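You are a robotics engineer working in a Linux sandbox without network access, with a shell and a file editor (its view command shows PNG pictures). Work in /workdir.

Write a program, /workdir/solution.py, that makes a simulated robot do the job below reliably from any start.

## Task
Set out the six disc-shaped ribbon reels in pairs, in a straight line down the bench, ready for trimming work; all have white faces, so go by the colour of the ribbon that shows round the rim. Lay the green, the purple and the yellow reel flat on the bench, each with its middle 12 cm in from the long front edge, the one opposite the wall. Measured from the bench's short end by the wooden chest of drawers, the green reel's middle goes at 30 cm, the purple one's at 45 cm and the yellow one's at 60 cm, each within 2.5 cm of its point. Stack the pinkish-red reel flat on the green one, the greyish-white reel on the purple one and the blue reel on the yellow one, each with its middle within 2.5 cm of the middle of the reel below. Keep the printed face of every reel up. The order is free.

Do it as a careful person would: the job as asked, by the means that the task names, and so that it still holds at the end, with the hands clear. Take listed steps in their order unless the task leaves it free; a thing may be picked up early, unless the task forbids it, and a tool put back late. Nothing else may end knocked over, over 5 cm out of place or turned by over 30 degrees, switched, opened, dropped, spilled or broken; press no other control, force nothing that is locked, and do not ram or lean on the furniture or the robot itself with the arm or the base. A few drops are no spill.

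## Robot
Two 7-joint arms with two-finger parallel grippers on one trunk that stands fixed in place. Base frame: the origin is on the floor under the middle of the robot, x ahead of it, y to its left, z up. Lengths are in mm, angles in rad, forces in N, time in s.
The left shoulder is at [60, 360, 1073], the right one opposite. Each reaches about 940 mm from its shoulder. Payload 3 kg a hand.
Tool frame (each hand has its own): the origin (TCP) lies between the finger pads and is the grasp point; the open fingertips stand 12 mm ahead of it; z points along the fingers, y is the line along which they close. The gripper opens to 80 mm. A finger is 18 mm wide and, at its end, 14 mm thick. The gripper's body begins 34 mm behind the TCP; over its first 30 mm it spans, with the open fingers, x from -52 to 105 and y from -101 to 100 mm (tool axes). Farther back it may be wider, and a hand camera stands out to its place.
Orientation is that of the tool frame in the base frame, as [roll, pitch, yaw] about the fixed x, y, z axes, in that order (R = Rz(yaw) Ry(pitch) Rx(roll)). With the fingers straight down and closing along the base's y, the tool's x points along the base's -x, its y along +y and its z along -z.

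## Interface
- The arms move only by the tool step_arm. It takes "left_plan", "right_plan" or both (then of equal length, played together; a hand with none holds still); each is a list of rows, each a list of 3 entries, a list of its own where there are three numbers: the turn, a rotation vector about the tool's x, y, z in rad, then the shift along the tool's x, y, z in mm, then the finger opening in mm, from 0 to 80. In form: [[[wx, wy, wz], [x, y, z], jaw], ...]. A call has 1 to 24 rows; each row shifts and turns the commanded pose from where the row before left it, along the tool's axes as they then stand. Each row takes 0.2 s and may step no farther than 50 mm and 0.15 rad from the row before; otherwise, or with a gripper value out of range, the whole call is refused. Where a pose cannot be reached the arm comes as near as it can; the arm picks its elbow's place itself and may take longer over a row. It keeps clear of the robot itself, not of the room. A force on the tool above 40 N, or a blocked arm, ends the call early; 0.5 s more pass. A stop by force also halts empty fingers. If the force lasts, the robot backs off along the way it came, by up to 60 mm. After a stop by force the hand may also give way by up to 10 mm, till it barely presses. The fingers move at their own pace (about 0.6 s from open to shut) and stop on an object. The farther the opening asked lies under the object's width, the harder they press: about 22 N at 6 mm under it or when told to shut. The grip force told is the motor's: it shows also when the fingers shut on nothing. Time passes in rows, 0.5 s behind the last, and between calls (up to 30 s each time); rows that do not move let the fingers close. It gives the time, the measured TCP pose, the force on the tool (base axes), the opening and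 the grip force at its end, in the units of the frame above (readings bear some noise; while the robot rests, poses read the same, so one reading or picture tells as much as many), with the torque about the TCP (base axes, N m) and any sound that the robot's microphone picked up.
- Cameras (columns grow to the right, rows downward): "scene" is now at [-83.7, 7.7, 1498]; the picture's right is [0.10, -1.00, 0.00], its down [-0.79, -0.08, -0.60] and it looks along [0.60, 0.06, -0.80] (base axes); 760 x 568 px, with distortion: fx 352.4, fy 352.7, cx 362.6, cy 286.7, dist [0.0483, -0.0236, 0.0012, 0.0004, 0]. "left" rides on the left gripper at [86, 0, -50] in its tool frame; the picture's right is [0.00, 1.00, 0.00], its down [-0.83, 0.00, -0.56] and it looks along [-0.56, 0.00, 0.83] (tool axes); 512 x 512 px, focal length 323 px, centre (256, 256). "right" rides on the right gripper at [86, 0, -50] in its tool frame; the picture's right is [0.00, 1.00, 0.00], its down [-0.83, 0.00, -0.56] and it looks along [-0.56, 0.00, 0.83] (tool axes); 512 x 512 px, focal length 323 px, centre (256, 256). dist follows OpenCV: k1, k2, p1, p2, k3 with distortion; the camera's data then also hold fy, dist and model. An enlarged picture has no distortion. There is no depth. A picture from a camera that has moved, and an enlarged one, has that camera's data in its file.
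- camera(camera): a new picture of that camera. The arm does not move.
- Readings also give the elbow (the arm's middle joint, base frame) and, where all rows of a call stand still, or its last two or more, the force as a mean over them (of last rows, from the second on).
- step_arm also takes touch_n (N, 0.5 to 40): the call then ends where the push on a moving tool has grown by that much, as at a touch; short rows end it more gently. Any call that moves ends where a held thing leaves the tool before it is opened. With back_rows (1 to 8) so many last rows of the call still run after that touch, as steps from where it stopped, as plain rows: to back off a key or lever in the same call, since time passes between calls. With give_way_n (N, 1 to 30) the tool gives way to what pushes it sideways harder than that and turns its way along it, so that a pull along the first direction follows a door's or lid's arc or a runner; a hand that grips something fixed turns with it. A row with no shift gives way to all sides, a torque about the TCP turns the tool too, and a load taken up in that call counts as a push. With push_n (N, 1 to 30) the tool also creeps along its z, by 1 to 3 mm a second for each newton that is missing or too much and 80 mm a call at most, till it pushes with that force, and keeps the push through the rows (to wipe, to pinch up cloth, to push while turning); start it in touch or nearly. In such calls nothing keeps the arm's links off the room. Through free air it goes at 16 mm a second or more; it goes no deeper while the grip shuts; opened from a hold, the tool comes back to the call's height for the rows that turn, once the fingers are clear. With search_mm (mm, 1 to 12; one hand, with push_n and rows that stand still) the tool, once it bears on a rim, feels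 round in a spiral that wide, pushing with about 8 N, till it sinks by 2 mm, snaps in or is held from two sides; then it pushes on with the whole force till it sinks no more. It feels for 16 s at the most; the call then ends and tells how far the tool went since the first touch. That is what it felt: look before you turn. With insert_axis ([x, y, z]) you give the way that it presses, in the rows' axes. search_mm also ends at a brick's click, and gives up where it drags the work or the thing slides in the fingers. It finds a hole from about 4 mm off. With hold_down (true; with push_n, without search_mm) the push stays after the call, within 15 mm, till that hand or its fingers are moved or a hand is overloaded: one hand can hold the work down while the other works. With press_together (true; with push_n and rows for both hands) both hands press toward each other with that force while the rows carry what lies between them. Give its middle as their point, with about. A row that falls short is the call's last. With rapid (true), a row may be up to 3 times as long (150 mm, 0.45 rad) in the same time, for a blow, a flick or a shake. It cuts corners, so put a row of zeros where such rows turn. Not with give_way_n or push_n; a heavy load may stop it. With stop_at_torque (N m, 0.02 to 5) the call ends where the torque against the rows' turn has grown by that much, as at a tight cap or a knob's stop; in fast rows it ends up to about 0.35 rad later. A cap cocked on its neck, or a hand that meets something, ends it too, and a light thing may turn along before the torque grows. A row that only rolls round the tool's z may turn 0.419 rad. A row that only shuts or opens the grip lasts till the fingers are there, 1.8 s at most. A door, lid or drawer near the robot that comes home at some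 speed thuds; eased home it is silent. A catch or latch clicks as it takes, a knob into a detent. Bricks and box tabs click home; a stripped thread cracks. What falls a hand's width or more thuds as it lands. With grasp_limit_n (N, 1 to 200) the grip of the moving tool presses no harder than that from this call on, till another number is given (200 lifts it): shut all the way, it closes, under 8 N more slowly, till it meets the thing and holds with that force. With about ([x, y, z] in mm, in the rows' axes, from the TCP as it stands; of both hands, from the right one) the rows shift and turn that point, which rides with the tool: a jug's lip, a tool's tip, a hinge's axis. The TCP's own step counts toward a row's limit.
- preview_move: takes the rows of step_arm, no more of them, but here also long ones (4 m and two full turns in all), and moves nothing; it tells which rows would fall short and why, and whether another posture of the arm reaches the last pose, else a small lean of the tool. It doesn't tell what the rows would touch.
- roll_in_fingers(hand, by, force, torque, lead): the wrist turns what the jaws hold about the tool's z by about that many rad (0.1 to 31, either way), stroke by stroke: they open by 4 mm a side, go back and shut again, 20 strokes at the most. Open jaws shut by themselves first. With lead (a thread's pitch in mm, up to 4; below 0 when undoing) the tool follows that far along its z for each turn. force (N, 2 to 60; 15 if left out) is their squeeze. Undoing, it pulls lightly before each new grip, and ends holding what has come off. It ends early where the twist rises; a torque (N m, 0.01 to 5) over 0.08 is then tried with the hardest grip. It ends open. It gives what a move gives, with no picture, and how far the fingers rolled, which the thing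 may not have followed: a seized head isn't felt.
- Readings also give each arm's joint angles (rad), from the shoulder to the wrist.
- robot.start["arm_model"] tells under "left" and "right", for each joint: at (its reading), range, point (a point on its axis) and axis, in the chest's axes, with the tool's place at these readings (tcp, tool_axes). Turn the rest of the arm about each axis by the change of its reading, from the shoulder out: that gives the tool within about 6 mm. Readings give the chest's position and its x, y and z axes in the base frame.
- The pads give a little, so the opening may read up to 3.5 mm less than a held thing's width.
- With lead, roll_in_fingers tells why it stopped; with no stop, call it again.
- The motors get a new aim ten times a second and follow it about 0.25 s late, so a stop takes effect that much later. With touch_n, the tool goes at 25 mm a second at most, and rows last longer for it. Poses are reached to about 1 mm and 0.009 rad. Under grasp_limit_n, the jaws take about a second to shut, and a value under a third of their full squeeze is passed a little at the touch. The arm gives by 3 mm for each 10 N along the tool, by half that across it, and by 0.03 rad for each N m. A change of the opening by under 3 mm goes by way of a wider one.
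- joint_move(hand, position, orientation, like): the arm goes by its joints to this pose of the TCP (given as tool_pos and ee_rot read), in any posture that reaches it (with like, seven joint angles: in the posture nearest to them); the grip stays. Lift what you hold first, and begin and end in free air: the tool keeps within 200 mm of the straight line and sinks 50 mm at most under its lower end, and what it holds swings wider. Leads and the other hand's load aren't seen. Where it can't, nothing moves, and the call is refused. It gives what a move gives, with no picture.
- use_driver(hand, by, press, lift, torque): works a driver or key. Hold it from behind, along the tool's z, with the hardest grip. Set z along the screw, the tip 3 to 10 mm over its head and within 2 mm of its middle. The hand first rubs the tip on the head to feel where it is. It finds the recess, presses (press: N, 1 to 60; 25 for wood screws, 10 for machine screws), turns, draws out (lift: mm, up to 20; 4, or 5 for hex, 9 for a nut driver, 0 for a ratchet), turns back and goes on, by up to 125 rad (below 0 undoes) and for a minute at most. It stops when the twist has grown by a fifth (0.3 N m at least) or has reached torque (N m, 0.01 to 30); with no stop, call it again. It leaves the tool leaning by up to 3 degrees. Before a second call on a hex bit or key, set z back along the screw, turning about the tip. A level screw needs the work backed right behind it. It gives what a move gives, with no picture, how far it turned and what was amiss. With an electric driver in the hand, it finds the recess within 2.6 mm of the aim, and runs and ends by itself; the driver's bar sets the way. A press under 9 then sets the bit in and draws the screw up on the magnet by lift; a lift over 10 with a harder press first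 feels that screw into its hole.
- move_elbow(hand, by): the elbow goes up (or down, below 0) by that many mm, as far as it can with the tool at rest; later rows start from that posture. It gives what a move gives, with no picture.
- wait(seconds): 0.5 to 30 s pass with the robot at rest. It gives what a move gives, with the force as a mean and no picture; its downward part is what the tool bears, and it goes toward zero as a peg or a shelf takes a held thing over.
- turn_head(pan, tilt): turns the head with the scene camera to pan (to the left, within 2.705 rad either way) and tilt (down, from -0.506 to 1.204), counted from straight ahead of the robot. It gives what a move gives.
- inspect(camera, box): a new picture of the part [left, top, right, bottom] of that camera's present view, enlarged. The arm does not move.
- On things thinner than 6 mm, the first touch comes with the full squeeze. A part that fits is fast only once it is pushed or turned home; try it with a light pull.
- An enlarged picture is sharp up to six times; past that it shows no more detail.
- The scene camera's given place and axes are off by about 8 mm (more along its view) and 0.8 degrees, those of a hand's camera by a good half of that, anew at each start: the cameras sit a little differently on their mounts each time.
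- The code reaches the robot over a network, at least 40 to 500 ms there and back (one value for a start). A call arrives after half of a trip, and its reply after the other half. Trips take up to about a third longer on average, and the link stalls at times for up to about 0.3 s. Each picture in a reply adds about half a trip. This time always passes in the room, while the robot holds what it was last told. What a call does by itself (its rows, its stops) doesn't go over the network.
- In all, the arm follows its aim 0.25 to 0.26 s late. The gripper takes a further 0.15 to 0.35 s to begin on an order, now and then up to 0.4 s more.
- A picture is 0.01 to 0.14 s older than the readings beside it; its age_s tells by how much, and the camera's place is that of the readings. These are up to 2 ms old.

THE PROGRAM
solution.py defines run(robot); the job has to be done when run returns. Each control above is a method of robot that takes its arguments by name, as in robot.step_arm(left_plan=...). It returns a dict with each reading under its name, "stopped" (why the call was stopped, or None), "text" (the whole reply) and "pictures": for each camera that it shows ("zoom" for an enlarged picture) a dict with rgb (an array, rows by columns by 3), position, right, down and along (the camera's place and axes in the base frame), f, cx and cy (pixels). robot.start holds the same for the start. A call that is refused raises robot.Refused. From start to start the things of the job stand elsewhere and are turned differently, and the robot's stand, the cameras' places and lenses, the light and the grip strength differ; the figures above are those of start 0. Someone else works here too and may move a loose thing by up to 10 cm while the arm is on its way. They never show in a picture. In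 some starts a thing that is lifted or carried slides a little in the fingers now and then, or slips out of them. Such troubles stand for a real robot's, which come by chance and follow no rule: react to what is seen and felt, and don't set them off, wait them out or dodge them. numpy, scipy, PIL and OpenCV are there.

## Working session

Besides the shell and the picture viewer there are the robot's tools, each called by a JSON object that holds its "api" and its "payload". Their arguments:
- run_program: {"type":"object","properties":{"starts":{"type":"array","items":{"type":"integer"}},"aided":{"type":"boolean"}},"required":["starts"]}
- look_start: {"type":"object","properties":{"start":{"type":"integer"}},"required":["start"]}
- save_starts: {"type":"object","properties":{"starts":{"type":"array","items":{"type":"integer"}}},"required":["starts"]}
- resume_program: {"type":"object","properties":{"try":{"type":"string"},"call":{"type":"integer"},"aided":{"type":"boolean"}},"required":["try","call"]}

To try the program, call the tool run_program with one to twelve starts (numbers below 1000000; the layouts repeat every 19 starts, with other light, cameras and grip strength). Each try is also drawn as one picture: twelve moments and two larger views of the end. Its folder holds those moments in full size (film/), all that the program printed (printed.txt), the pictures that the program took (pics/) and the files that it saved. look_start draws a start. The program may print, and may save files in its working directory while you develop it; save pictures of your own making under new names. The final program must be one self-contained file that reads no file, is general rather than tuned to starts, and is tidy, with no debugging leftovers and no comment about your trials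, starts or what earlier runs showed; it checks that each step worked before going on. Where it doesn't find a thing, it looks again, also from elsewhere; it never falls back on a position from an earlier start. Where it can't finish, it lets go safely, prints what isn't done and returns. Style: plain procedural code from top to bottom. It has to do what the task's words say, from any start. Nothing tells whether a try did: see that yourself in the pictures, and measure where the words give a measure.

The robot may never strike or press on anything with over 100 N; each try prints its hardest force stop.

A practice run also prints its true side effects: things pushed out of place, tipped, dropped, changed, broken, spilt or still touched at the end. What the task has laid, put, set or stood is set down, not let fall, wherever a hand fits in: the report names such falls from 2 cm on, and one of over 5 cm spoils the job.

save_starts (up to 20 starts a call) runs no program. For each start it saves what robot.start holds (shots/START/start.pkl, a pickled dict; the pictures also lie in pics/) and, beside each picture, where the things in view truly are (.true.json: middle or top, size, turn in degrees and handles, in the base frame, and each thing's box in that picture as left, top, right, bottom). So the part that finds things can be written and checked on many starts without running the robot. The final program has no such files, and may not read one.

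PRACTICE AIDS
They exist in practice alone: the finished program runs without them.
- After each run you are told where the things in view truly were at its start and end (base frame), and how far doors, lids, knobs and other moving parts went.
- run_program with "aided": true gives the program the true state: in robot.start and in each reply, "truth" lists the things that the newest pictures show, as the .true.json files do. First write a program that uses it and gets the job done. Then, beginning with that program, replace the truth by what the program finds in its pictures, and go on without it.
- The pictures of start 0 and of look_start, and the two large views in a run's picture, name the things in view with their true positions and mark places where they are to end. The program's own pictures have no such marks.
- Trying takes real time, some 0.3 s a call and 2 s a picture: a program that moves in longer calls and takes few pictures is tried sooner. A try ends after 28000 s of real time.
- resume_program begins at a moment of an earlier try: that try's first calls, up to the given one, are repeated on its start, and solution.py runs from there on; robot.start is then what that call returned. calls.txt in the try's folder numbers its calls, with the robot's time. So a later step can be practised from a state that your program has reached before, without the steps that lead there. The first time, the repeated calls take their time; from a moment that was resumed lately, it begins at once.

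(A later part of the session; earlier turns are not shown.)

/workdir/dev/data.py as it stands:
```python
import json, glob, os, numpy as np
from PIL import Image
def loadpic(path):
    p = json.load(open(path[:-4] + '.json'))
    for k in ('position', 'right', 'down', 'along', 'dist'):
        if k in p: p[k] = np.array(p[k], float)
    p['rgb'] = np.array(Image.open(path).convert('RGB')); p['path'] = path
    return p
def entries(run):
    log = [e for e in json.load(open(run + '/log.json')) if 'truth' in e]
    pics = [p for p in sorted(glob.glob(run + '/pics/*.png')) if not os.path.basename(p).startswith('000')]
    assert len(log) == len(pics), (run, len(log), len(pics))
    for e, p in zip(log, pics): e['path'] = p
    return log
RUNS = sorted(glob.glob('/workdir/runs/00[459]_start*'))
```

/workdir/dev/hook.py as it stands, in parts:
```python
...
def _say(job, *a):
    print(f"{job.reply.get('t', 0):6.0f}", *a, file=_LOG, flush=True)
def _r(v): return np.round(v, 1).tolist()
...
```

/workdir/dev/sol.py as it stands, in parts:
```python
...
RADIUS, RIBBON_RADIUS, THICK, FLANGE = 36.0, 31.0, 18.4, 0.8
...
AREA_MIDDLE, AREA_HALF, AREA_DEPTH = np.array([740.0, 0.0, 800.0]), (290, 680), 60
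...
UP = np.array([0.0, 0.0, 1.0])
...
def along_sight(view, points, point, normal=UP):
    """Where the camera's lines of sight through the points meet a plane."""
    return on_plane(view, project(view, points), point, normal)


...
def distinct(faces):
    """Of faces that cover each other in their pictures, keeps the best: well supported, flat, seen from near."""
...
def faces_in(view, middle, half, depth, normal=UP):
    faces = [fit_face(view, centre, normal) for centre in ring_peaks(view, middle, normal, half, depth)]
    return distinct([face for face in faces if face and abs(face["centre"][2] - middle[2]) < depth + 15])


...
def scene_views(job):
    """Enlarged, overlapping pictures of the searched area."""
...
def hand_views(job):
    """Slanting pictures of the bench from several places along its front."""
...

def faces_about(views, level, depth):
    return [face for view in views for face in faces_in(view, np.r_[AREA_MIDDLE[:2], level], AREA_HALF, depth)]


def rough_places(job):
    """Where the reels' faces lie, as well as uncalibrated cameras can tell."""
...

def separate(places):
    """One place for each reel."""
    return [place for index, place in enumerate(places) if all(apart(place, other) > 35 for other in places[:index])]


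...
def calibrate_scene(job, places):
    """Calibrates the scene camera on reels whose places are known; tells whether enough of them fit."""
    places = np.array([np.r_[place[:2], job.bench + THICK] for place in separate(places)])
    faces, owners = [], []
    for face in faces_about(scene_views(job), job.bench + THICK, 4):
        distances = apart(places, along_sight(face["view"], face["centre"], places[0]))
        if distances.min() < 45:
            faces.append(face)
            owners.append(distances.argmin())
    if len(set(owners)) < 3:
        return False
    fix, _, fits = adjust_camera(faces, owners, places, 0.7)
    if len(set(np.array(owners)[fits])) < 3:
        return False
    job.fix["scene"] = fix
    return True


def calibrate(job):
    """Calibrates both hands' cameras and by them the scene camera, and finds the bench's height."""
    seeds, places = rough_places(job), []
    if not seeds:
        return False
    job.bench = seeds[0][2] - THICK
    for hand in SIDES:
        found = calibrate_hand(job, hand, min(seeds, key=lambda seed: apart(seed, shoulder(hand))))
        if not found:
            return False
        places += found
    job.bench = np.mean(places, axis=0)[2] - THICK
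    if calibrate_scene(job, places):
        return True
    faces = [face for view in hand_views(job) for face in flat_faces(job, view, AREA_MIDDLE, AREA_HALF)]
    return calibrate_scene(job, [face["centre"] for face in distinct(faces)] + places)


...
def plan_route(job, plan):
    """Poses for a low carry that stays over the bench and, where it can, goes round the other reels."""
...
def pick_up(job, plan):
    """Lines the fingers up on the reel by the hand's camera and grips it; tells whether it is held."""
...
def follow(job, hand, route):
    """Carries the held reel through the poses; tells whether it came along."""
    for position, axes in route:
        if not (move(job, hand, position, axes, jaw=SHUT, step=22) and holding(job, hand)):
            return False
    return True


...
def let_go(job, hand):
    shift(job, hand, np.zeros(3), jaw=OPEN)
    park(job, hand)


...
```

```bash
cd /workdir; grep -vE "plan_route|look_closely None" runs/012_start50/log.txt | cut -c1-300;  echo; grep -vE "plan_route|look_closely None" runs/012_start1/log.txt | cut -c1-260
```

```text
     6 rough_places [[623.0, -273.0, 809.0], [734.0, -103.0, 809.0], [731.0, 167.0, 809.0], [764.0, 275.0, 809.0], [610.0, 186.0, 809.0], [645.0, 301.0, 809.0]] [6s]
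    41 calibrate_hand left [[619.4, 179.6, 798.0], [654.6, 294.8, 798.0], [740.7, 160.5, 798.0], [773.7, 268.7, 798.0]] [4s]
    67 calibrate_hand right [[630.7, -278.8, 798.4], [741.8, -108.5, 798.4]] 
    67 calibrate_scene True [2.849, 2.43, 14.531, -0.0, 0.003, 0.001, -0.239] 
    67 calibrate True bench 779.7 [16s]
    98 hand_views  
    98 survey purple[619.3, 179.7, 798.1] green[630.9, -278.9, 798.1] grey[654.4, 294.4, 798.1] red[742.5, -108.5, 798.1] yellow[740.4, 160.8, 798.1] blue[773.2, 268.5, 798.1] [16s]
    98 measure_bench True [538.0, -548.0, 779.7] [17s]
    98 next_plan right green[630.9, -278.9, 798.1] -> [658.0, -248.0, 798.1] cost 0 lean 0 yaw 8 11 
   127 pick_up True w 70.4 z 796.7 
   134 lower_to_touch 797.6 w 70.4 
   175 hand_views  
   175 survey purple[619.5, 179.8, 798.1] grey[654.8, 294.6, 798.1] green[659.8, -245.7, 798.1] red[742.3, -108.6, 798.1] yellow[740.7, 160.7, 798.1] blue[773.6, 268.8, 798.1] [26s]
   175 next_plan right red[742.3, -108.6, 798.1] -> [659.8, -245.7, 816.5] cost 33 lean 0 yaw -10 11 
   207 pick_up True w 70.0 z 796.9 
   216 lower_to_touch 816.5 w 70.0 
   250 hand_views  
   250 survey purple[619.2, 179.6, 798.1] red[659.7, -244.3, 816.5] grey[654.5, 294.4, 798.1] yellow[740.1, 160.5, 798.1] blue[773.0, 268.5, 798.1] green[659.8, -245.7, 798.1] [21s]
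   250 next_plan left purple[619.2, 179.6, 798.1] -> [658.0, -98.0, 798.1] cost 0 lean 0 yaw -18 -37 
   284 pick_up True w 70.9 z 797.1 
   295 lower_to_touch 798.1 w 70.9 
   332 hand_views  
   332 survey purple[659.1, -99.8, 798.1] grey[654.7, 294.7, 798.1] red[659.6, -244.3, 816.5] yellow[740.5, 160.5, 798.1] blue[773.4, 268.7, 798.1] green[659.8, -245.7, 798.1] [17s]
   332 next_plan left grey[654.7, 294.7, 798.1] -> [659.1, -99.8, 816.5] cost 26 lean 0 yaw -6 -38 
   360 pick_up True w 71.1 z 796.9 
   372 lower_to_touch 816.5 w 71.1 
   409 hand_views  
   409 survey grey[658.8, -100.1, 816.5] red[659.7, -244.3, 816.5] yellow[740.4, 160.7, 798.1] blue[773.5, 268.2, 798.1] purple[659.1, -99.8, 798.1] green[659.8, -245.7, 798.1] [23s]
   409 next_plan left yellow[740.4, 160.7, 798.1] -> [658.0, 52.0, 798.1] cost 0 lean 0 yaw -16 -27 
   443 pick_up True w 70.8 z 797.4 
   451 lower_to_touch 798.4 w 70.8 
   484 hand_views  
   484 survey grey[658.6, -99.8, 816.5] yellow[657.1, 50.6, 798.1] red[659.6, -244.1, 816.5] blue[773.1, 268.7, 798.1] purple[659.1, -99.8, 798.1] green[659.8, -245.7, 798.1] [14s]
   484 next_plan left blue[773.1, 268.7, 798.1] -> [657.1, 50.6, 816.5] cost 26 lean 0 yaw -7 -27 
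   511 pick_up True w 70.8 z 796.6 
   521 lower_to_touch 816.0 w 70.8 
   555 hand_views  
   555 survey grey[658.3, -100.1, 816.5] red[659.3, -244.3, 816.5] blue[656.9, 49.8, 816.5] yellow[657.1, 50.6, 798.1] purple[659.1, -99.8, 798.1] green[659.8, -245.7, 798.1] [13s]

     7 rough_places [[714.0, -268.0, 777.0], [732.0, 237.0, 777.0], [871.0, 24.0, 777.0], [873.0, 206.0, 777.0], [896.0, 322.0, 777.0], [759.0, 363.0, 777.0]] [4s]
    44 calibrate_hand left [[720.1, 230.9, 799.5], [745.3, 354.8, 799.5], [859.9, 200.9, 799.5], [882.0, 314.8, 799.5]] [4s]
    73 calibrate_hand right [[707.7, -268.2, 796.4]] 
    73 calibrate_scene False [0.0, 0.0, 0.0, 0.0, 0.0, 0.0, 0.0] 
    98 hand_views  
    98 calibrate_scene False [0.0, 0.0, 0.0, 0.0, 0.0, 0.0, 0.0] 
    98 calibrate False bench 780.4 [24s]
    98 rough_places [[722.0, -336.0, 778.0], [732.0, 236.0, 778.0], [870.0, 23.0, 778.0], [873.0, 205.0, 778.0], [759.0, 363.0, 778.0], [896.0, 321.0, 778.0]] [4s]
   150 calibrate_hand left [[720.1, 231.0, 798.1], [744.9, 355.3, 798.1], [860.4, 201.2, 798.1], [882.1, 315.5, 798.1]] [8s]
   181 calibrate_hand right [[716.5, -336.8, 797.4]] [5s]
   181 calibrate_scene True [0.725, -1.252, -12.501, 0.007, 0.003, -0.008, -0.231] 
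   181 calibrate True bench 779.6 [20s]
   181 survey purple[720.0, 231.0, 798.0] green[716.9, -338.3, 798.0] grey[745.0, 355.5, 798.0] red[860.8, 20.6, 798.0] yellow[860.4, 201.1, 798.0] blue[882.1, 315.5, 798.0] [5s]
   181 measure_bench True [638.0, -500.0, 779.6] [5s]
   181 next_plan right green[716.9, -338.3, 798.0] -> [758.0, -200.0, 798.0] cost 0 lean 0 yaw 2 13 
   213 pick_up True w 70.9 z 795.8 
   226 lower_to_touch 797.0 w 70.9 
   234 survey purple[720.0, 231.0, 798.0] green[757.9, -199.9, 798.0] grey[745.0, 355.5, 798.0] red[860.8, 20.6, 798.0] yellow[860.3, 201.1, 798.0] blue[882.1, 315.5, 798.0] [6s]
   234 next_plan right red[860.8, 20.6, 798.0] -> [757.9, -199.9, 816.4] cost 134 lean 40 yaw 195 143 
   264 pick_up True w 70.6 z 796.5 
   275 lower_to_touch 816.1 w 70.1 
   285 survey purple[720.0, 231.0, 798.0] red[759.2, -200.2, 816.4] grey[745.0, 355.5, 798.0] yellow[860.4, 201.1, 798.0] blue[882.1, 315.5, 798.0] green[757.9, -199.9, 798.0] [6s]
   285 next_plan left purple[720.0, 231.0, 798.0] -> [758.0, -50.0, 798.0] cost 16 lean 15 yaw -11 -30 
   312 pick_up True w 70.1 z 795.6 
   324 lower_to_touch 796.9 w 70.1 
   334 survey purple[759.3, -49.3, 798.0] red[759.2, -200.3, 816.4] grey[745.0, 355.5, 798.0] yellow[860.4, 201.1, 798.0] blue[882.1, 315.5, 798.0] green[757.9, -199.9, 798.0] [7s]
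   334 next_plan left grey[745.0, 355.5, 798.0] -> [759.3, -49.3, 816.4] cost 44 lean 10 yaw -0 -30 
   361 pick_up True w 70.3 z 797.9 
   373 lower_to_touch 817.7 w 70.3 
   383 survey grey[760.4, -49.0, 816.4] red[759.2, -200.3, 816.4] yellow[860.4, 201.1, 798.0] blue[882.1, 315.5, 798.0] purple[759.3, -49.3, 798.0] green[757.9, -199.9, 798.0] [8s]
   383 next_plan left yellow[860.4, 201.1, 798.0] -> [758.0, 100.0, 798.0] cost 16 lean 15 yaw -11 -20 
   412 pick_up True w 70.0 z 796.9 
   423 lower_to_touch 798.4 w 70.0 
   432 survey grey[760.4, -49.0, 816.4] red[759.2, -200.3, 816.4] yellow[761.2, 100.4, 798.0] blue[882.1, 315.5, 798.0] purple[759.3, -49.3, 798.0] green[757.9, -199.9, 798.0] [4s]
   432 next_plan left blue[882.1, 315.5, 798.0] -> [761.2, 100.4, 816.4] cost 52 lean 15 yaw -3 -20 
   459 pick_up True w 71.2 z 796.6 
   461 move STOP stopped in row 4 (left hand): the held thing left the tool; the commanded pose is now the  
   471 survey grey[760.3, -49.0, 816.4] red[759.2, -200.3, 816.4] yellow[761.2, 100.4, 798.0] blue[882.2, 317.4, 798.0] purple[759.3, -49.3, 798.0] green[757.9, -199.9, 798.0] [5s]
   471 next_plan left blue[882.2, 317.4, 798.0] -> [761.2, 100.4, 816.4] cost 52 lean 15 yaw -3 -20 
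   498 pick_up True w 71.0 z 796.7 
   501 move STOP stopped in row 4 (left hand): the held thing left the tool; the commanded pose is now the  
   510 survey grey[760.3, -49.0, 816.4] red[759.2, -200.3, 816.4] yellow[761.2, 100.4, 798.0] blue[882.8, 317.9, 798.0] purple[759.3, -49.3, 798.0] green[757.9, -199.9, 798.0] [4s]
   510 next_plan left blue[882.8, 317.9, 798.0] -> [761.2, 100.4, 816.4] cost 53 lean 15 yaw -3 -20 
   535 pick_up True w 71.1 z 796.9 
   547 lower_to_touch 816.7 w 71.1 
   556 survey grey[760.4, -49.0, 816.4] blue[761.5, 101.3, 816.4] red[759.2, -200.3, 816.4] yellow[761.2, 100.4, 798.0] purple[759.3, -49.3, 798.0] green[757.9, -199.9, 798.0] 
```

View /workdir/runs/012_start1/film.png

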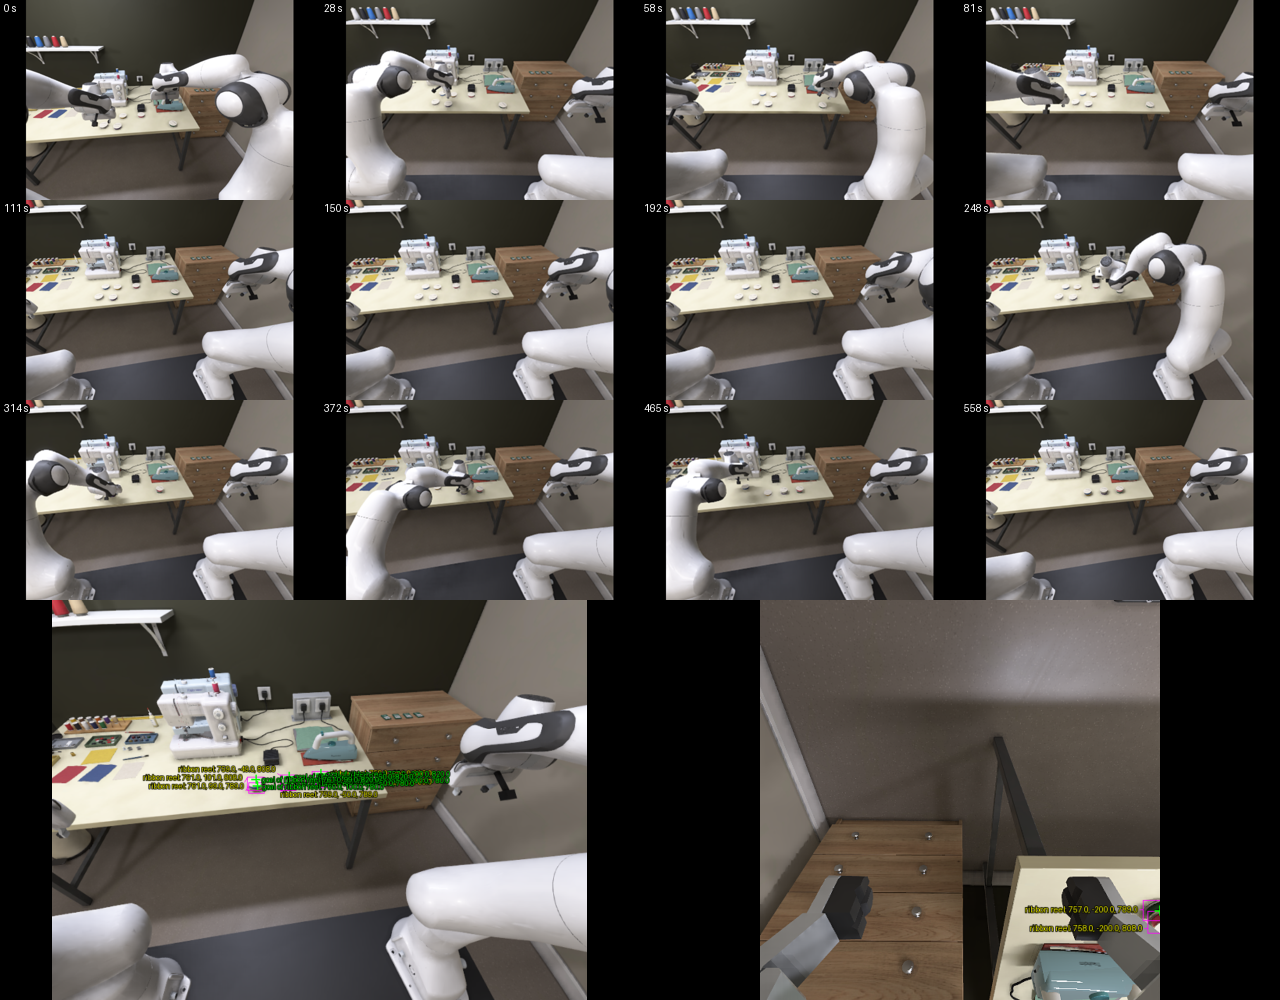

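```bash
cd /workdir/dev && python - <<'EOF'
s=open('sol.py').read()
old=s[s.index("def faces_about("):s.index("def separate(")]
new='''def rough_faces(views):
    """The faces that uncalibrated cameras show: a deep search finds their level, a shallow one the faint faces."""
    faces, level = [], AREA_MIDDLE[2]
    for depth in (AREA_DEPTH, 4):
        faces += [face for view in views for face in faces_in(view, np.r_[AREA_MIDDLE[:2], level], AREA_HALF, depth)]
        if faces:
            level = np.median([face["centre"][2] for face in faces])
    return [dict(face, centre=along_sight(face["view"], face["centre"], level * UP)) for face in distinct(faces)]


'''
s=s.replace(old,new)
s=s.replace("for face in faces_about(scene_views(job), job.bench + THICK, 4):","for face in rough_faces(scene_views(job)):")
s=s.replace('''    seeds, places = rough_places(job), []
    if not seeds:
        return False
    job.bench = seeds[0][2] - THICK
''','''    seeds = [face["centre"] for face in rough_faces(scene_views(job)) or rough_faces(hand_views(job))]
    if not seeds:
        return False
    job.bench, places = seeds[0][2] - THICK, []
''')
open('sol.py','w').write(s)
EOF
sed -i '/rough_places/d' hook.py
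cat sol.py hook.py > ../solution.py; cd .. && python -c "import solution" ; rm -f log.txt
cd dev; python - <<'EOF'
from data import *
for r in RUNS:
    E=[e for e in entries(r) if e['tag']=='zoom'][-2:]
    T={tuple(t['centre']):t['tilt'] for e in E for t in e['truth'] if 'tilt' in t}
    print(r[-11:], open(r+'/calls.txt').read().strip().split('\n')[-1][:40], sorted(T.items(),key=lambda x:x[0][1]))
EOF
sed -n 120,200p collect.py
```

```text
/004_start1 170 342.1 s inspect [((761.0, -200.0, 789.0), 0), ((761.0, -198.0, 808.0), 0), ((758.0, -50.0, 808.0), 0), ((761.0, -47.0, 789.0), 0), ((758.0, 87.0, 789.0), 0), ((809.0, 207.0, 789.0), 0)]
/004_start2 141 271.0 s inspect [((711.0, -150.0, 789.0), 0), ((710.0, -150.0, 808.0), 0), ((709.0, 0.0, 808.0), 0), ((713.0, 1.0, 789.0), 0), ((712.0, 150.0, 789.0), 0), ((711.0, 151.0, 808.0), 0)]
/004_start7 154 308.6 s inspect [((760.0, -250.0, 789.0), 0), ((760.0, -250.0, 808.0), 0), ((760.0, -101.0, 789.0), 0), ((761.0, -98.0, 808.0), 0), ((762.0, 50.0, 789.0), 0), ((761.0, 50.0, 808.0), 0)]
005_start12 184 308.7 s step_arm [((661.0, -250.0, 789.0), 0), ((685.0, -239.0, 808.0), 0), ((661.0, -103.0, 789.0), 0), ((611.0, -95.0, 802.0), 23), ((662.0, -15.0, 799.0), 17), ((662.0, 50.0, 789.0), 0)]
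005_start16 188 348.8 s step_arm [((784.0, -160.0, 808.0), 0), ((758.0, -151.0, 789.0), 0), ((711.0, -7.0, 803.0), 23), ((760.0, -2.0, 789.0), 0), ((760.0, 150.0, 789.0), 0), ((822.0, 166.0, 800.0), 18)]
/005_start3 199 371.6 s step_arm [((681.0, -162.0, 808.0), 0), ((660.0, -150.0, 789.0), 0), ((663.0, 2.0, 789.0), 0), ((615.0, 21.0, 802.0), 22), ((660.0, 149.0, 789.0), 0), ((690.0, 206.0, 799.0), 17)]
/005_start5 188 340.3 s step_arm [((710.0, -200.0, 789.0), 0), ((701.0, -166.0, 808.0), 0), ((666.0, -78.0, 801.0), 20), ((711.0, -45.0, 789.0), 0), ((710.0, 99.0, 789.0), 0), ((768.0, 107.0, 800.0), 19)]
/005_start8 200 339.4 s step_arm [((710.0, -200.0, 789.0), 0), ((695.0, -178.0, 808.0), 0), ((706.0, -58.0, 789.0), 0), ((693.0, -2.0, 801.0), 19), ((752.0, 57.0, 800.0), 19), ((711.0, 99.0, 789.0), 0)]
/005_start9 197 318.6 s step_arm [((725.0, -227.0, 808.0), 0), ((708.0, -199.0, 789.0), 0), ((712.0, -53.0, 789.0), 0), ((691.0, -5.0, 802.0), 23), ((699.0, 40.0, 813.0), 9), ((711.0, 98.0, 789.0), 0)]
009_start31 180 305.6 s step_arm [((685.0, -259.0, 808.0), 0), ((660.0, -249.0, 789.0), 0), ((660.0, -102.0, 789.0), 0), ((637.0, -53.0, 801.0), 21), ((658.0, -3.0, 813.0), 8), ((660.0, 50.0, 789.0), 0)]
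009_start44 186 337.4 s step_arm [((711.0, -200.0, 789.0), 0), ((690.0, -181.0, 808.0), 0), ((711.0, -49.0, 789.0), 0), ((712.0, -1.0, 803.0), 25), ((658.0, 97.0, 801.0), 21), ((712.0, 101.0, 789.0), 0)]
009_start47 266 441.1 s step_arm [((711.0, -200.0, 789.0), 0), ((727.0, -193.0, 808.0), 0), ((665.0, -69.0, 789.0), 0), ((686.0, 52.0, 789.0), 0), ((740.0, 108.0, 789.0), 0), ((726.0, 157.0, 802.0), 23)]
009_start50 190 332.4 s step_arm [((686.0, -255.0, 808.0), 0), ((661.0, -251.0, 789.0), 0), ((639.0, -147.0, 802.0), 22), ((661.0, -101.0, 789.0), 0), ((621.0, -1.0, 799.0), 17), ((662.0, 49.0, 789.0), 0)]
009_start59 186 299.6 s step_arm [((712.0, -148.0, 789.0), 0), ((731.0, -124.0, 808.0), 0), ((678.0, -36.0, 802.0), 23), ((712.0, 1.0, 789.0), 0), ((711.0, 151.0, 789.0), 0), ((746.0, 196.0, 801.0), 20)]
        order = reels[:2] + sorted(four[:2], key=lambda c: c[1]) + sorted(four[2:], key=lambda c: c[1])
        for i, c in enumerate(order):
            dest = np.array([strip[0] - 10, strip[1] - 600 + 150 * (i // 2), 789 + 18 * (i % 2)])
            for k in range(3):
                carry(w, c, dest)
                now = survey(w)
                if min(np.linalg.norm(n - dest) for n in now) < 8: break
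                rest = order[i + 1:] + [np.array([strip[0] - 10, strip[1] - 600 + 150 * (j // 2), 789 + 18 * (j % 2)]) for j in range(i)]
                c = max(now, key=lambda n: min(np.linalg.norm(n - o) for o in rest))
        rng = np.random.default_rng(int(abs(robot.start['left_tool_pos'][0]) * 10))
        for j in range(3):
            c = np.array([strip[0] - 10, strip[1] - 600 + 150 * j, 807]); a = rng.uniform(0, 6.28); d = rng.uniform(*((15, 34), (39, 50), (50, 66))[j])
            if j == 1: a = rng.uniform(1.2, 5.0)
            carry(w, c, c + [d * np.cos(a), d * np.sin(a), 0])
        for c in survey(w):
            if c[2] > 791 and c[2] < 807:
                hand = 'left' if c[1] > 0 else 'right'; b = bearing(hand, c)
                move(w, hand, c + 80 * UP, b, 0, settle=2); keep(w, 'lean_' + hand, robot.camera(camera=hand)); park(w, hand)
    finally:
        json.dump(w.log, open('log.json', 'w'))
```

```bash
cd /workdir/dev && cat > sabot.py <<'EOF'


# ---- development: misplace each upper reel once
_carry, _done = carry, []
def carry(job, plan):
    name = plan.reel.get("name")
    if name in ("red", "grey", "blue") and name not in _done and plan.target[2] > job.bench + 30:
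        rng = np.random.default_rng(int(abs(job.robot.start["left_tool_pos"][0]) * 10) + len(_done))
        order = int(abs(job.robot.start["left_tool_pos"][1]))
        a, d = rng.uniform(0, 6.28), rng.uniform(*((15, 34), (39, 50), (50, 66))[(len(_done) + order) % 3])
        plan.target = plan.target + [d * np.cos(a), d * np.sin(a), 0]
        gripped = pick_up(job, plan)
        if gripped and follow(job, plan.hand, plan_route(job, plan)):
            _done.append(name)
            _say(job, "SABOTAGE", name, _r(plan.target))
        let_go(job, plan.hand)
        return gripped
    return _carry(job, plan)
EOF
cat sol.py hook.py sabot.py > ../solution.py; cd .. && python -c "import solution" ; rm -f log.txt
```

```text
(no output)
```

{"api": "run_program", "payload": {"starts": [7,12,9,59], "aided": true}}

```text
start 7: the program ran to its end; ended at 2075 s after 713 calls; force stops 1, the hardest at 40 N; side effects: none; picture: runs/013_start7/film.png
truly, at the start (base frame, mm): ribbon reel middle [729.0, -173.0, 789.0], turned 116.0 degrees; bench front strip top [770.0, 350.0, 780.0], turned -90.0 degrees; ribbon reel middle [720.0, 180.0, 789.0], turned -90.0 degrees; ribbon reel middle [870.0, 140.0, 789.0], turned 11.0 degrees; ribbon reel middle [860.0, -30.0, 789.0], turned -90.0 degrees; ribbon reel middle [737.0, 286.0, 789.0], turned -45.0 degrees; ribbon reel middle [882.0, 268.0, 789.0], turned 67.0 degrees; front machine stitch dial middle [1046.0, 192.0, 1010.0], turned to 0.0 degrees (shut 0.0, open 180.0); iron heat dial middle [955.0, -350.0, 865.0], turned to 0.0 degrees (shut 0.0, open 270.0); front machine stitch length dial middle [1046.0, 192.0, 944.0], turned to 40.0 degrees (shut 0.0, open 120.0); front machine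 reverse lever middle [1045.0, 192.0, 890.0], slid to -0.0 (shut 0.0, open 13.0); iron middle [955.0, -335.0, 862.0], turned -90.0 degrees; sewing pedal middle [971.0, -30.0, 810.0], turned to -0.0 degrees (shut 0.0, open 10.0); silicone iron rest middle [955.0, -326.0, 783.0], turned -90.0 degrees; foot control middle [980.0, -30.0, 791.0], turned -90.0 degrees
truly, at the end (base frame, mm): ribbon reel middle [762.0, -252.0, 789.0], turned 133.0 degrees; bench front strip top [770.0, 350.0, 780.0], turned -90.0 degrees; ribbon reel middle [760.0, -97.0, 789.0], turned -158.0 degrees; ribbon reel middle [870.0, 140.0, 789.0], turned 11.0 degrees; ribbon reel middle [828.0, -336.0, 789.0], turned -140.0 degrees; ribbon reel middle [735.0, -31.0, 798.0], turned -71.0 degrees; ribbon reel middle [882.0, 268.0, 789.0], turned 67.0 degrees
truly, parts that move: front machine stitch dial turns from 0 (shut) to 180 (open) degrees: 0 at the start, 0 to 0 on the way, 0 at the end; iron heat dial turns from 0 (shut) to 270 (open) degrees: 0 at the start, 0 to 0 on the way, 0 at the end; front machine stitch length dial turns from 0 (shut) to 120 (open) degrees: 40 at the start, 40 to 40 on the way, 40 at the end; front machine reverse lever slides from 0 (shut) to 13 (open) mm: -0 at the start, -0 to -0 on the way, -0 at the end; sewing pedal turns from 0 (shut) to 10 (open) degrees: -0 at the start, -0 to -0 on the way, -0 at the end; tweezers leg turns from 0 (shut) to 3 (open) degrees: -0 at the start, -0 to -0 on the way, -0 at the end; front machine bobbin cover slides from 0 (shut) to 32 (open) mm: 0 at the start, 0 to 0 on the way, 0 at the end; front machine tension dial turns from 0 (shut) to 200 (open) degrees: 80 at the start, 80 to 80 on the way, 80 at the end
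Not done: these reels are not in place: red, grey, yellow, blue

start 12: the program ran to its end; ended at 944 s after 382 calls; force stops 0; side effects: none; picture: runs/013_start12/film.png
truly, at the start (base frame, mm): ribbon reel middle [632.0, -279.0, 789.0], turned -142.0 degrees; bench front strip top [670.0, 350.0, 780.0], turned -90.0 degrees; ribbon reel middle [620.0, 180.0, 789.0], turned -90.0 degrees; ribbon reel middle [741.0, 161.0, 789.0], turned -87.0 degrees; ribbon reel middle [743.0, -109.0, 789.0], turned 90.0 degrees; ribbon reel middle [655.0, 295.0, 789.0], turned -53.0 degrees; ribbon reel middle [774.0, 269.0, 789.0], turned 81.0 degrees; front machine stitch length dial middle [946.0, 192.0, 944.0], turned to 40.0 degrees (shut 0.0, open 120.0); front machine stitch dial middle [946.0, 192.0, 1010.0], turned to 0.0 degrees (shut 0.0, open 180.0); front machine reverse lever middle [945.0, 192.0, 890.0], slid to -0.0 (shut 0.0, open 13.0); iron heat dial middle [855.0, -350.0, 865.0], turned to 0.0 degrees (shut 0.0, open 270.0); sewing machine middle [1007.0, 298.0, 949.0], turned -90.0 degrees; tweezers leg middle [1008.0, 314.0, 865.0], turned to -0.0 degrees (shut 0.0, open 3.0); bent tweezers middle [1018.0, 324.0, 865.0], turned 62.0 degrees; sewing pedal middle [871.0, -30.0, 810.0], turned to -0.0 degrees (shut 0.0, open 10.0); front machine handwheel middle [1016.0, 122.0, 1000.0], turned to -0.0 degrees (shut 0.0, open 360.0)
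truly, at the end (base frame, mm): ribbon reel middle [659.0, -250.0, 789.0], turned -139.0 degrees; bench front strip top [670.0, 350.0, 780.0], turned -90.0 degrees; ribbon reel middle [620.0, 180.0, 789.0], turned -90.0 degrees; ribbon reel middle [741.0, 161.0, 789.0], turned -87.0 degrees; ribbon reel middle [743.0, -109.0, 789.0], turned 90.0 degrees; ribbon reel middle [655.0, 295.0, 789.0], turned -53.0 degrees; ribbon reel middle [774.0, 269.0, 789.0], turned 81.0 degrees
truly, parts that move: front machine stitch length dial turns from 0 (shut) to 120 (open) degrees: 40 at the start, 40 to 40 on the way, 40 at the end; front machine stitch dial turns from 0 (shut) to 180 (open) degrees: 0 at the start, 0 to 0 on the way, 0 at the end; front machine reverse lever slides from 0 (shut) to 13 (open) mm: -0 at the start, -0 to -0 on the way, -0 at the end; iron heat dial turns from 0 (shut) to 270 (open) degrees: 0 at the start, 0 to 0 on the way, 0 at the end; tweezers leg turns from 0 (shut) to 3 (open) degrees: -0 at the start, -0 to -0 on the way, -0 at the end; sewing pedal turns from 0 (shut) to 10 (open) degrees: -0 at the start, -0 to -0 on the way, -0 at the end; front machine handwheel turns from 0 (shut) to 360 (open) degrees: -0 at the start, -0 to -0 on the way, -0 at the end; front machine power switch turns from 0 (shut) to 24 (open) degrees: -0 at the start, -0 to -0 on the way, -0 at the end
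Not done: these reels are not in place: red, purple, grey, yellow, blue

start 9: the program ran to its end; ended at 699 s after 345 calls; force stops 0; side effects: none; picture: runs/013_start9/film.png
truly, at the start (base frame, mm): ribbon reel middle [661.0, -85.0, 789.0], turned -10.0 degrees; bench front strip top [720.0, 400.0, 780.0], turned -90.0 degrees; ribbon reel middle [651.0, 237.0, 789.0], turned 174.0 degrees; ribbon reel middle [810.0, 200.0, 789.0], turned -90.0 degrees; ribbon reel middle [800.0, 62.0, 789.0], turned 96.0 degrees; ribbon reel middle [680.0, 350.0, 789.0], turned -90.0 degrees; ribbon reel middle [785.0, 346.0, 789.0], turned 90.0 degrees; iron heat dial middle [905.0, -300.0, 865.0], turned to 0.0 degrees (shut 0.0, open 270.0); iron middle [905.0, -285.0, 862.0], turned -90.0 degrees; silicone iron rest middle [905.0, -276.0, 783.0], turned -90.0 degrees
truly, at the end (base frame, mm): ribbon reel middle [709.0, -201.0, 789.0], turned -20.0 degrees; bench front strip top [720.0, 400.0, 780.0], turned -90.0 degrees; ribbon reel middle [708.0, -50.0, 789.0], turned 157.0 degrees; ribbon reel middle [708.0, 101.0, 789.0], turned -100.0 degrees; ribbon reel middle [710.0, -202.0, 808.0], turned 156.0 degrees; ribbon reel middle [709.0, -52.0, 808.0], turned -111.0 degrees; ribbon reel middle [708.0, 100.0, 808.0], turned 73.0 degrees
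truly, parts that move: iron heat dial turns from 0 (shut) to 270 (open) degrees: 0 at the start, 0 to 0 on the way, 0 at the end; front machine stitch dial turns from 0 (shut) to 180 (open) degrees: 0 at the start, 0 to 0 on the way, 0 at the end; front machine stitch length dial turns from 0 (shut) to 120 (open) degrees: 40 at the start, 40 to 40 on the way, 40 at the end; front machine reverse lever slides from 0 (shut) to 13 (open) mm: -0 at the start, -0 to -0 on the way, -0 at the end; sewing pedal turns from 0 (shut) to 10 (open) degrees: -0 at the start, -0 to -0 on the way, -0 at the end; front machine power switch turns from 0 (shut) to 24 (open) degrees: -0 at the start, -0 to -0 on the way, -0 at the end; front machine handwheel turns from 0 (shut) to 360 (open) degrees: -0 at the start, -0 to -0 on the way, -0 at the end; tweezers leg turns from 0 (shut) to 3 (open) degrees: -0 at the start, -0 to -0 on the way, -0 at the end
Done: all three pairs are in place.

start 59: the program ran to its end; ended at 626 s after 295 calls; force stops 0; side effects: none; picture: runs/013_start59/film.png
truly, at the start (base frame, mm): ribbon reel middle [665.0, -84.0, 789.0], turned 49.0 degrees; bench front strip top [720.0, 450.0, 780.0], turned -90.0 degrees; ribbon reel middle [670.0, 280.0, 789.0], turned -90.0 degrees; ribbon reel middle [789.0, 234.0, 789.0], turned 177.0 degrees; ribbon reel middle [803.0, -16.0, 789.0], turned 98.0 degrees; ribbon reel middle [702.0, 407.0, 789.0], turned 79.0 degrees; ribbon reel middle [810.0, 380.0, 789.0], turned -90.0 degrees; iron heat dial middle [905.0, -250.0, 865.0], turned to 0.0 degrees (shut 0.0, open 270.0); iron middle [905.0, -235.0, 862.0], turned -90.0 degrees; silicone iron rest middle [905.0, -226.0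, 783.0], turned -90.0 degrees
truly, at the end (base frame, mm): ribbon reel middle [711.0, -150.0, 789.0], turned 42.0 degrees; bench front strip top [720.0, 450.0, 780.0], turned -90.0 degrees; ribbon reel middle [713.0, 3.0, 789.0], turned -111.0 degrees; ribbon reel middle [710.0, 151.0, 789.0], turned 169.0 degrees; ribbon reel middle [712.0, -150.0, 808.0], turned 89.0 degrees; ribbon reel middle [713.0, 3.0, 808.0], turned 79.0 degrees; ribbon reel middle [711.0, 150.0, 808.0], turned -108.0 degrees
truly, parts that move: iron heat dial turns from 0 (shut) to 270 (open) degrees: 0 at the start, 0 to 0 on the way, 0 at the end; front machine stitch dial turns from 0 (shut) to 180 (open) degrees: 0 at the start, 0 to 0 on the way, 0 at the end; front machine stitch length dial turns from 0 (shut) to 120 (open) degrees: 40 at the start, 40 to 40 on the way, 40 at the end; front machine reverse lever slides from 0 (shut) to 13 (open) mm: -0 at the start, -0 to -0 on the way, -0 at the end; sewing pedal turns from 0 (shut) to 10 (open) degrees: -0 at the start, -0 to -0 on the way, -0 at the end; front machine power switch turns from 0 (shut) to 24 (open) degrees: -0 at the start, -0 to -0 on the way, -0 at the end; front machine handwheel turns from 0 (shut) to 360 (open) degrees: -0 at the start, -0 to -0 on the way, -0 at the end; tweezers leg turns from 0 (shut) to 3 (open) degrees: -0 at the start, -0 to -0 on the way, -0 at the end
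Done: all three pairs are in place.
```

```bash
cd /workdir; grep -vE "plan_route" runs/013_start12/log.txt | cut -c1-200 | head -40
```

```text
    39 calibrate_hand left [[621.0, 179.9, 804.1], [656.1, 295.2, 804.1], [742.2, 160.9, 804.1], [775.3, 269.1, 804.1]] [4s]
    63 calibrate_hand right [[632.8, -280.1, 798.7]] 
    63 calibrate_scene True [-3.58, -11.266, -3.831, 0.013, -0.003, -0.001, -0.227] [5s]
    63 calibrate True bench 784.6 [16s]
    63 survey purple[620.9, 179.9, 803.0] green[632.7, -280.1, 803.0] grey[656.2, 295.4, 803.0] red[744.0, -109.7, 803.0] yellow[742.2, 160.9, 803.0] blue[775.2, 269.3, 803.0] [5s]
    63 measure_bench True [540.0, -550.0, 784.6] [5s]
    63 next_plan right green[632.7, -280.1, 803.0] -> [660.0, -250.0, 803.0] cost 0 lean 0 yaw 8 10 
    84 look_closely None[618.7, -282.8, 809.1] n[-0.18, -0.02] s0.72 
    92 look_closely None[632.6, -280.3, 798.5] n[-0.01, -0.0] 
    95 look_closely None[633.0, -280.3, 798.2] n[-0.01, -0.0] 
    99 pick_up True w 70.2 z 796.3 
   106 lower_to_touch 797.3 w 70.2 
   113 survey purple[620.9, 179.8, 803.0] green[659.5, -250.6, 803.0] grey[656.2, 295.3, 803.0] red[743.9, -109.7, 803.0] yellow[742.1, 160.9, 803.0] blue[775.2, 269.3, 803.0] [6s]
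   113 next_plan right red[743.9, -109.7, 803.0] -> [659.5, -250.6, 821.4] cost 36 lean 5 yaw -10 10 
   129 look_closely NONE 
   129 pick_up False w 80.1 z 861.4 
   140 survey purple[620.9, 179.9, 803.0] green[659.5, -250.6, 803.0] grey[656.2, 295.4, 803.0] red[744.0, -109.6, 803.0] yellow[742.1, 161.0, 803.0] blue[775.2, 269.4, 803.0] [5s]
   140 next_plan right red[744.0, -109.6, 803.0] -> [659.5, -250.6, 821.4] cost 44 lean 0 yaw 40 10 
   155 look_closely None[732.9, -119.5, 808.9] n[-0.13, -0.11] s0.75 
   162 look_closely NONE 
   162 pick_up False w 80.1 z 831.2 [4s]
   171 survey purple[620.8, 179.8, 803.0] green[659.6, -250.6, 803.0] grey[656.1, 295.3, 803.0] red[744.0, -109.8, 803.0] yellow[742.1, 160.8, 803.0] blue[775.1, 269.3, 803.0] [5s]
   171 next_plan right red[744.0, -109.8, 803.0] -> [659.6, -250.6, 821.4] cost 43 lean 0 yaw 40 0 
   186 look_closely None[733.0, -119.8, 808.6] n[-0.13, -0.1] s0.72 
   192 look_closely NONE 
   192 pick_up False w 80.1 z 830.7 [4s]
   201 survey purple[620.9, 179.8, 803.0] green[659.5, -250.5, 803.0] grey[656.2, 295.3, 803.0] red[743.9, -109.8, 803.0] yellow[742.2, 160.8, 803.0] blue[775.2, 269.3, 803.0] [8s]
   201 next_plan right red[743.9, -109.8, 803.0] -> [659.5, -250.5, 821.4] cost 48 lean 0 yaw -10 -30 
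   219 look_closely NONE 
   219 pick_up False w 80.1 z 857.9 
   231 survey purple[620.9, 179.9, 803.0] green[659.6, -250.7, 803.0] grey[656.2, 295.5, 803.0] red[744.0, -109.8, 803.0] yellow[742.2, 161.0, 803.0] blue[775.2, 269.4, 803.0] [8s]
   231 next_plan right red[744.0, -109.8, 803.0] -> [659.6, -250.7, 821.4] cost 48 lean 10 yaw -10 0 
   249 look_closely NONE 
   249 pick_up False w 80.1 z 861.1 
   260 survey purple[620.9, 179.9, 803.0] green[659.6, -250.5, 803.0] grey[656.2, 295.4, 803.0] red[744.0, -109.8, 803.0] yellow[742.2, 160.9, 803.0] blue[775.3, 269.3, 803.0] [8s]
   260 next_plan right red[744.0, -109.8, 803.0] -> [659.6, -250.5, 821.4] cost 64 lean 5 yaw -10 50 
   279 look_closely NONE 
   279 pick_up False w 80.1 z 860.1 
   289 survey purple[620.9, 179.9, 803.0] green[659.6, -250.7, 803.0] grey[656.2, 295.4, 803.0] red[744.0, -109.8, 803.0] yellow[742.2, 161.0, 803.0] blue[775.2, 269.4, 803.0] [5s]
   289 next_plan right red[744.0, -109.8, 803.0] -> [659.6, -250.7, 821.4] cost 48 lean 0 yaw -10 0 
```

```bash
cd /workdir && grep -vE "plan_route" runs/013_start7/log.txt | sed -E 's/\.[0-9]([],])/\1/g' | cut -c1-220 | head -120
```

```text
    41 calibrate_hand left [[736, 286, 798], [719, 180, 798], [881, 268, 798], [869, 140, 798]] 
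    69 calibrate_hand right [[728, -171, 797], [859, -28, 797]] 
    69 calibrate_scene True [-7.644, 3.69, -4.861, 0.003, -0.009, -0.013, -0.334] 
    69 calibrate True bench 779.9 [14s]
    69 survey purple[719, 180, 798] green[728, -171, 798] grey[736, 286, 798] red[859, -28, 798] yellow[869, 141, 798] blue[881, 268, 798] [4s]
    69 measure_bench True [638, -546, 779] [5s]
    69 next_plan right green[728, -171, 798] -> [758, -246, 798] cost 0 lean 0 yaw 16 9 
    91 look_closely None[728, -171, 798] 
    94 look_closely None[728, -171, 798] 
    98 pick_up True w 70.1 z 797.1 
   106 lower_to_touch 798.2 w 70.1 
   114 survey purple[719, 180, 798] grey[736, 286, 798] green[756, -244, 798] red[859, -28, 798] yellow[869, 141, 798] blue[881, 268, 798] [5s]
   114 next_plan right red[859, -28, 798] -> [756, -244, 816] cost 95 lean 40 yaw 193 139 
   134 look_closely None[860, -28, 798] 
   137 look_closely None[860, -28, 798] 
   141 pick_up True w 70.0 z 797.6 
   148 SABOTAGE red [768, -284, 816]
   184 hand_views  
   184 survey purple[719, 180, 798] grey[737, 286, 798] yellow[869, 140, 798] blue[882, 268, 798] red[768, -288, 808] n[0.29, -0.06] green[706, -270, 798] s0.86 [66s]
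   184 next_plan right red[768, -288, 808] n[0.29, -0.06] -> [768, -396, 798] cost 0 lean 0 yaw 6 -3 
   223 look_closely None[767, -288, 807] n[0, -0.07] 
   228 look_closely None[768, -288, 808] n[0, -0.07] 
   232 pick_up True w 70.9 z 808.0 
   241 lower_to_touch 798.6 w 70.9 
   249 survey purple[719, 180, 798] green[706, -270, 798] grey[736, 286, 798] red[768, -394, 798] yellow[869, 141, 798] blue[881, 268, 798] [6s]
   249 next_plan right green[706, -270, 798] -> [758, -246, 798] cost 0 lean 0 yaw 8 9 
   267 look_closely None[706, -270, 798] 
   271 look_closely None[706, -270, 798] 
   275 pick_up True w 69.9 z 797.5 
   283 move STOP stopped in row 1 (right hand): the force on the tool passed its limit at 40 N (the reading 
   283 lower_to_touch 811.8 w 38.8 
   292 survey purple[719, 180, 798] grey[736, 286, 798] green[761, -250, 798] red[768, -395, 798] yellow[869, 141, 798] blue[881, 268, 798] [6s]
   292 next_plan right red[768, -395, 798] -> [761, -250, 816] cost 26 lean 0 yaw -3 9 
   308 look_closely None[768, -395, 798] 
   312 look_closely None[768, -395, 798] 
   316 pick_up True w 70.7 z 797.2 
   325 lower_to_touch 817.0 w 70.1 
   333 survey purple[719, 180, 798] grey[736, 286, 798] red[763, -248, 816] yellow[869, 141, 798] blue[881, 268, 798] green[761, -250, 798] [5s]
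   333 next_plan left purple[719, 180, 798] -> [758, -96, 798] cost 43 lean 20 yaw -145 -213 
   351 look_closely None[719, 180, 798] 
   355 look_closely None[718, 180, 798] 
   360 pick_up True w 70.1 z 798.0 
   371 lower_to_touch 799.4 w 70.1 
   384 survey purple[758, -94, 798] grey[736, 286, 798] red[763, -248, 816] yellow[869, 141, 798] blue[881, 269, 798] green[761, -250, 798] [5s]
   384 next_plan left grey[736, 286, 798] -> [758, -94, 816] cost 66 lean 15 yaw -6 -33 
   399 look_closely None[736, 286, 798] 
   402 look_closely None[737, 286, 798] 
   407 pick_up True w 70.5 z 797.8 
   414 SABOTAGE grey [727, -39, 816]
   449 hand_views  
   449 survey red[762, -248, 816] yellow[869, 140, 798] blue[881, 268, 798] grey[724, -34, 807] n[-0.14, 0.25] purple[757, -94, 798] s0.85 green[761, -250, 798] [63s]
   449 next_plan left grey[724, -34, 807] n[-0.14, 0.25] -> [828, -6, 798] cost 69 lean 30 yaw -221 -215 
   493 look_closely None[724, -34, 807] n[-0.15, 0.25] 
   497 look_closely None[724, -34, 807] n[-0.15, 0.25] 
   501 pick_up True w 69.7 z 806.4 
   505 settle_on FAIL [-95, -22, -16] 
   506 lower_to_touch 809.7 w 69.7 
   544 hand_views  
   544 survey red[762, -248, 816] yellow[868, 140, 798] grey[732, -27, 807] n[-0.14, 0.23] purple[759, -95, 798] green[761, -250, 798] None[753, -62, 798] [44s]
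   544 next_plan left grey[732, -27, 807] n[-0.14, 0.23] -> [828, 24, 798] cost 54 lean 15 yaw -60 -24 
   579 look_closely NONE 
   579 pick_up False w 80.3 z 800.0 
   607 hand_views  
   607 survey red[762, -248, 816] yellow[868, 141, 798] blue[881, 268, 798] grey[732, -27, 807] n[-0.14, 0.23] purple[759, -95, 798] green[761, -250, 798] None[753, -62, 798] [41s]
   607 next_plan left grey[732, -27, 807] n[-0.14, 0.23] -> [828, 24, 798] cost 69 lean 15 yaw -60 -24 
   643 look_closely NONE 
   643 pick_up False w 80.3 z 1017.1 
   670 hand_views  
   670 survey red[762, -248, 816] yellow[868, 140, 798] blue[881, 268, 798] grey[732, -27, 807] n[-0.14, 0.23] purple[758, -95, 798] green[761, -250, 798] None[753, -62, 798] [43s]
   670 next_plan left grey[732, -27, 807] n[-0.14, 0.23] -> [828, 24, 798] cost 68 lean 15 yaw -60 -24 
   705 look_closely NONE 
   705 pick_up False w 80.3 z 1258.0 
   732 hand_views  
   732 survey red[762, -248, 816] yellow[868, 140, 798] blue[881, 268, 798] green[732, -27, 807] n[-0.14, 0.23] purple[759, -95, 798] grey[1006, -201, 814] n[0.07, 0.28] s0.74 None[762, -248, 798] None[753, -62, 798] Non
   732 next_plan right red[762, -248, 816] -> [828, -336, 798] cost 47 lean 10 yaw 19 2 
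   773 look_closely None[762, -248, 816] 
   777 look_closely None[762, -248, 816] 
   781 pick_up True w 70.7 z 816.6 
   790 lower_to_touch 799.1 w 70.7 
   821 hand_views  
   821 survey green[760, -250, 798] red[827, -333, 798] yellow[868, 140, 798] blue[881, 268, 798] grey[732, -27, 807] n[-0.14, 0.23] purple[758, -95, 798] None[753, -62, 798] [45s]
   821 next_plan left grey[732, -27, 807] n[-0.14, 0.23] -> [828, 24, 798] cost 53 lean 15 yaw -60 -24 
   856 look_closely NONE 
   856 pick_up False w 80.3 z 1392.6 
   886 hand_views  
   886 survey green[761, -250, 798] red[827, -333, 798] yellow[868, 141, 798] blue[881, 268, 798] grey[732, -27, 807] n[-0.14, 0.23] purple[758, -95, 798] None[753, -62, 798] [40s]
   886 next_plan left grey[732, -27, 807] n[-0.14, 0.23] -> [828, 24, 798] cost 63 lean 15 yaw -60 -24 
   921 look_closely NONE 
   921 pick_up False w 80.3 z 1333.1 
   950 hand_views  
   950 survey green[761, -250, 798] yellow[868, 141, 798] red[827, -334, 798] blue[881, 269, 798] grey[732, -27, 807] n[-0.14, 0.23] purple[759, -95, 798] None[753, -62, 798] [48s]
   950 next_plan left grey[732, -27, 807] n[-0.14, 0.23] -> [828, 24, 798] cost 74 lean 15 yaw -60 -24 
   985 look_closely NONE 
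   985 pick_up False w 80.3 z 1158.2 
  1013 hand_views  
  1013 survey green[761, -250, 798] red[827, -334, 798] yellow[868, 140, 798] grey[732, -27, 807] n[-0.14, 0.23] purple[759, -95, 798] None[753, -62, 798] [58s]
  1013 next_plan left grey[732, -27, 807] n[-0.14, 0.23] -> [828, 24, 798] cost 93 lean 15 yaw -60 -34 
  1052 look_closely NONE 
  1052 pick_up False w 80.3 z 1019.1 
  1082 hand_views  
  1082 survey green[761, -250, 798] red[827, -334, 798] yellow[869, 140, 798] blue[880, 268, 798] purple[759, -95, 798] grey[1022, -69, 816] s0.76 None[1022, -69, 798] s0.76 [14s]
  1082 next_plan right red[827, -334, 798] -> [761, -250, 816] cost 53 lean 5 yaw 2 19 
  1102 look_closely None[827, -334, 798] 
  1106 look_closely None[827, -334, 798] 
  1111 pick_up True w 70.7 z 796.5 
  1119 lower_to_touch 821.4 w 70.4 
  1150 hand_views  
  1150 survey red[761, -248, 816] yellow[868, 140, 798] blue[880, 268, 798] purple[758, -95, 798] grey[1022, -72, 816] s0.75 green[761, -250, 798] None[1022, -72, 798] s0.75 [13s]
  1150 next_plan left yellow[868, 140, 798] -> [758, 54, 798] cost 47 lean 25 yaw -175 -164 [8s]
  1168 look_closely None[868, 140, 798] 
  1171 settle_on FAIL [-235, -4, 250] 
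  1171 pick_up False w 80.3 z 1071.6 
  1203 hand_views  
  1203 survey red[760, -248, 816] yellow[868, 141, 798] purple[758, -95, 798] blue[881, 268, 798] green[732, -27, 807] n[-0.14, 0.23] None[1093, 21, 828] n[-0.28, 0.14] s0.79 None[843, -28, 809] n[-0.31, 0.06] s0.74 grey
  1203 next_plan right red[760, -248, 816] -> [828, -336, 798] cost 35 lean 0 yaw 9 2 
  1243 look_closely None[761, -247, 816] 
  1247 look_closely None[761, -248, 816] 
  1252 pick_up True w 70.3 z 816.0 
  1262 lower_to_touch 798.5 w 70.3 
  1297 hand_views  
```

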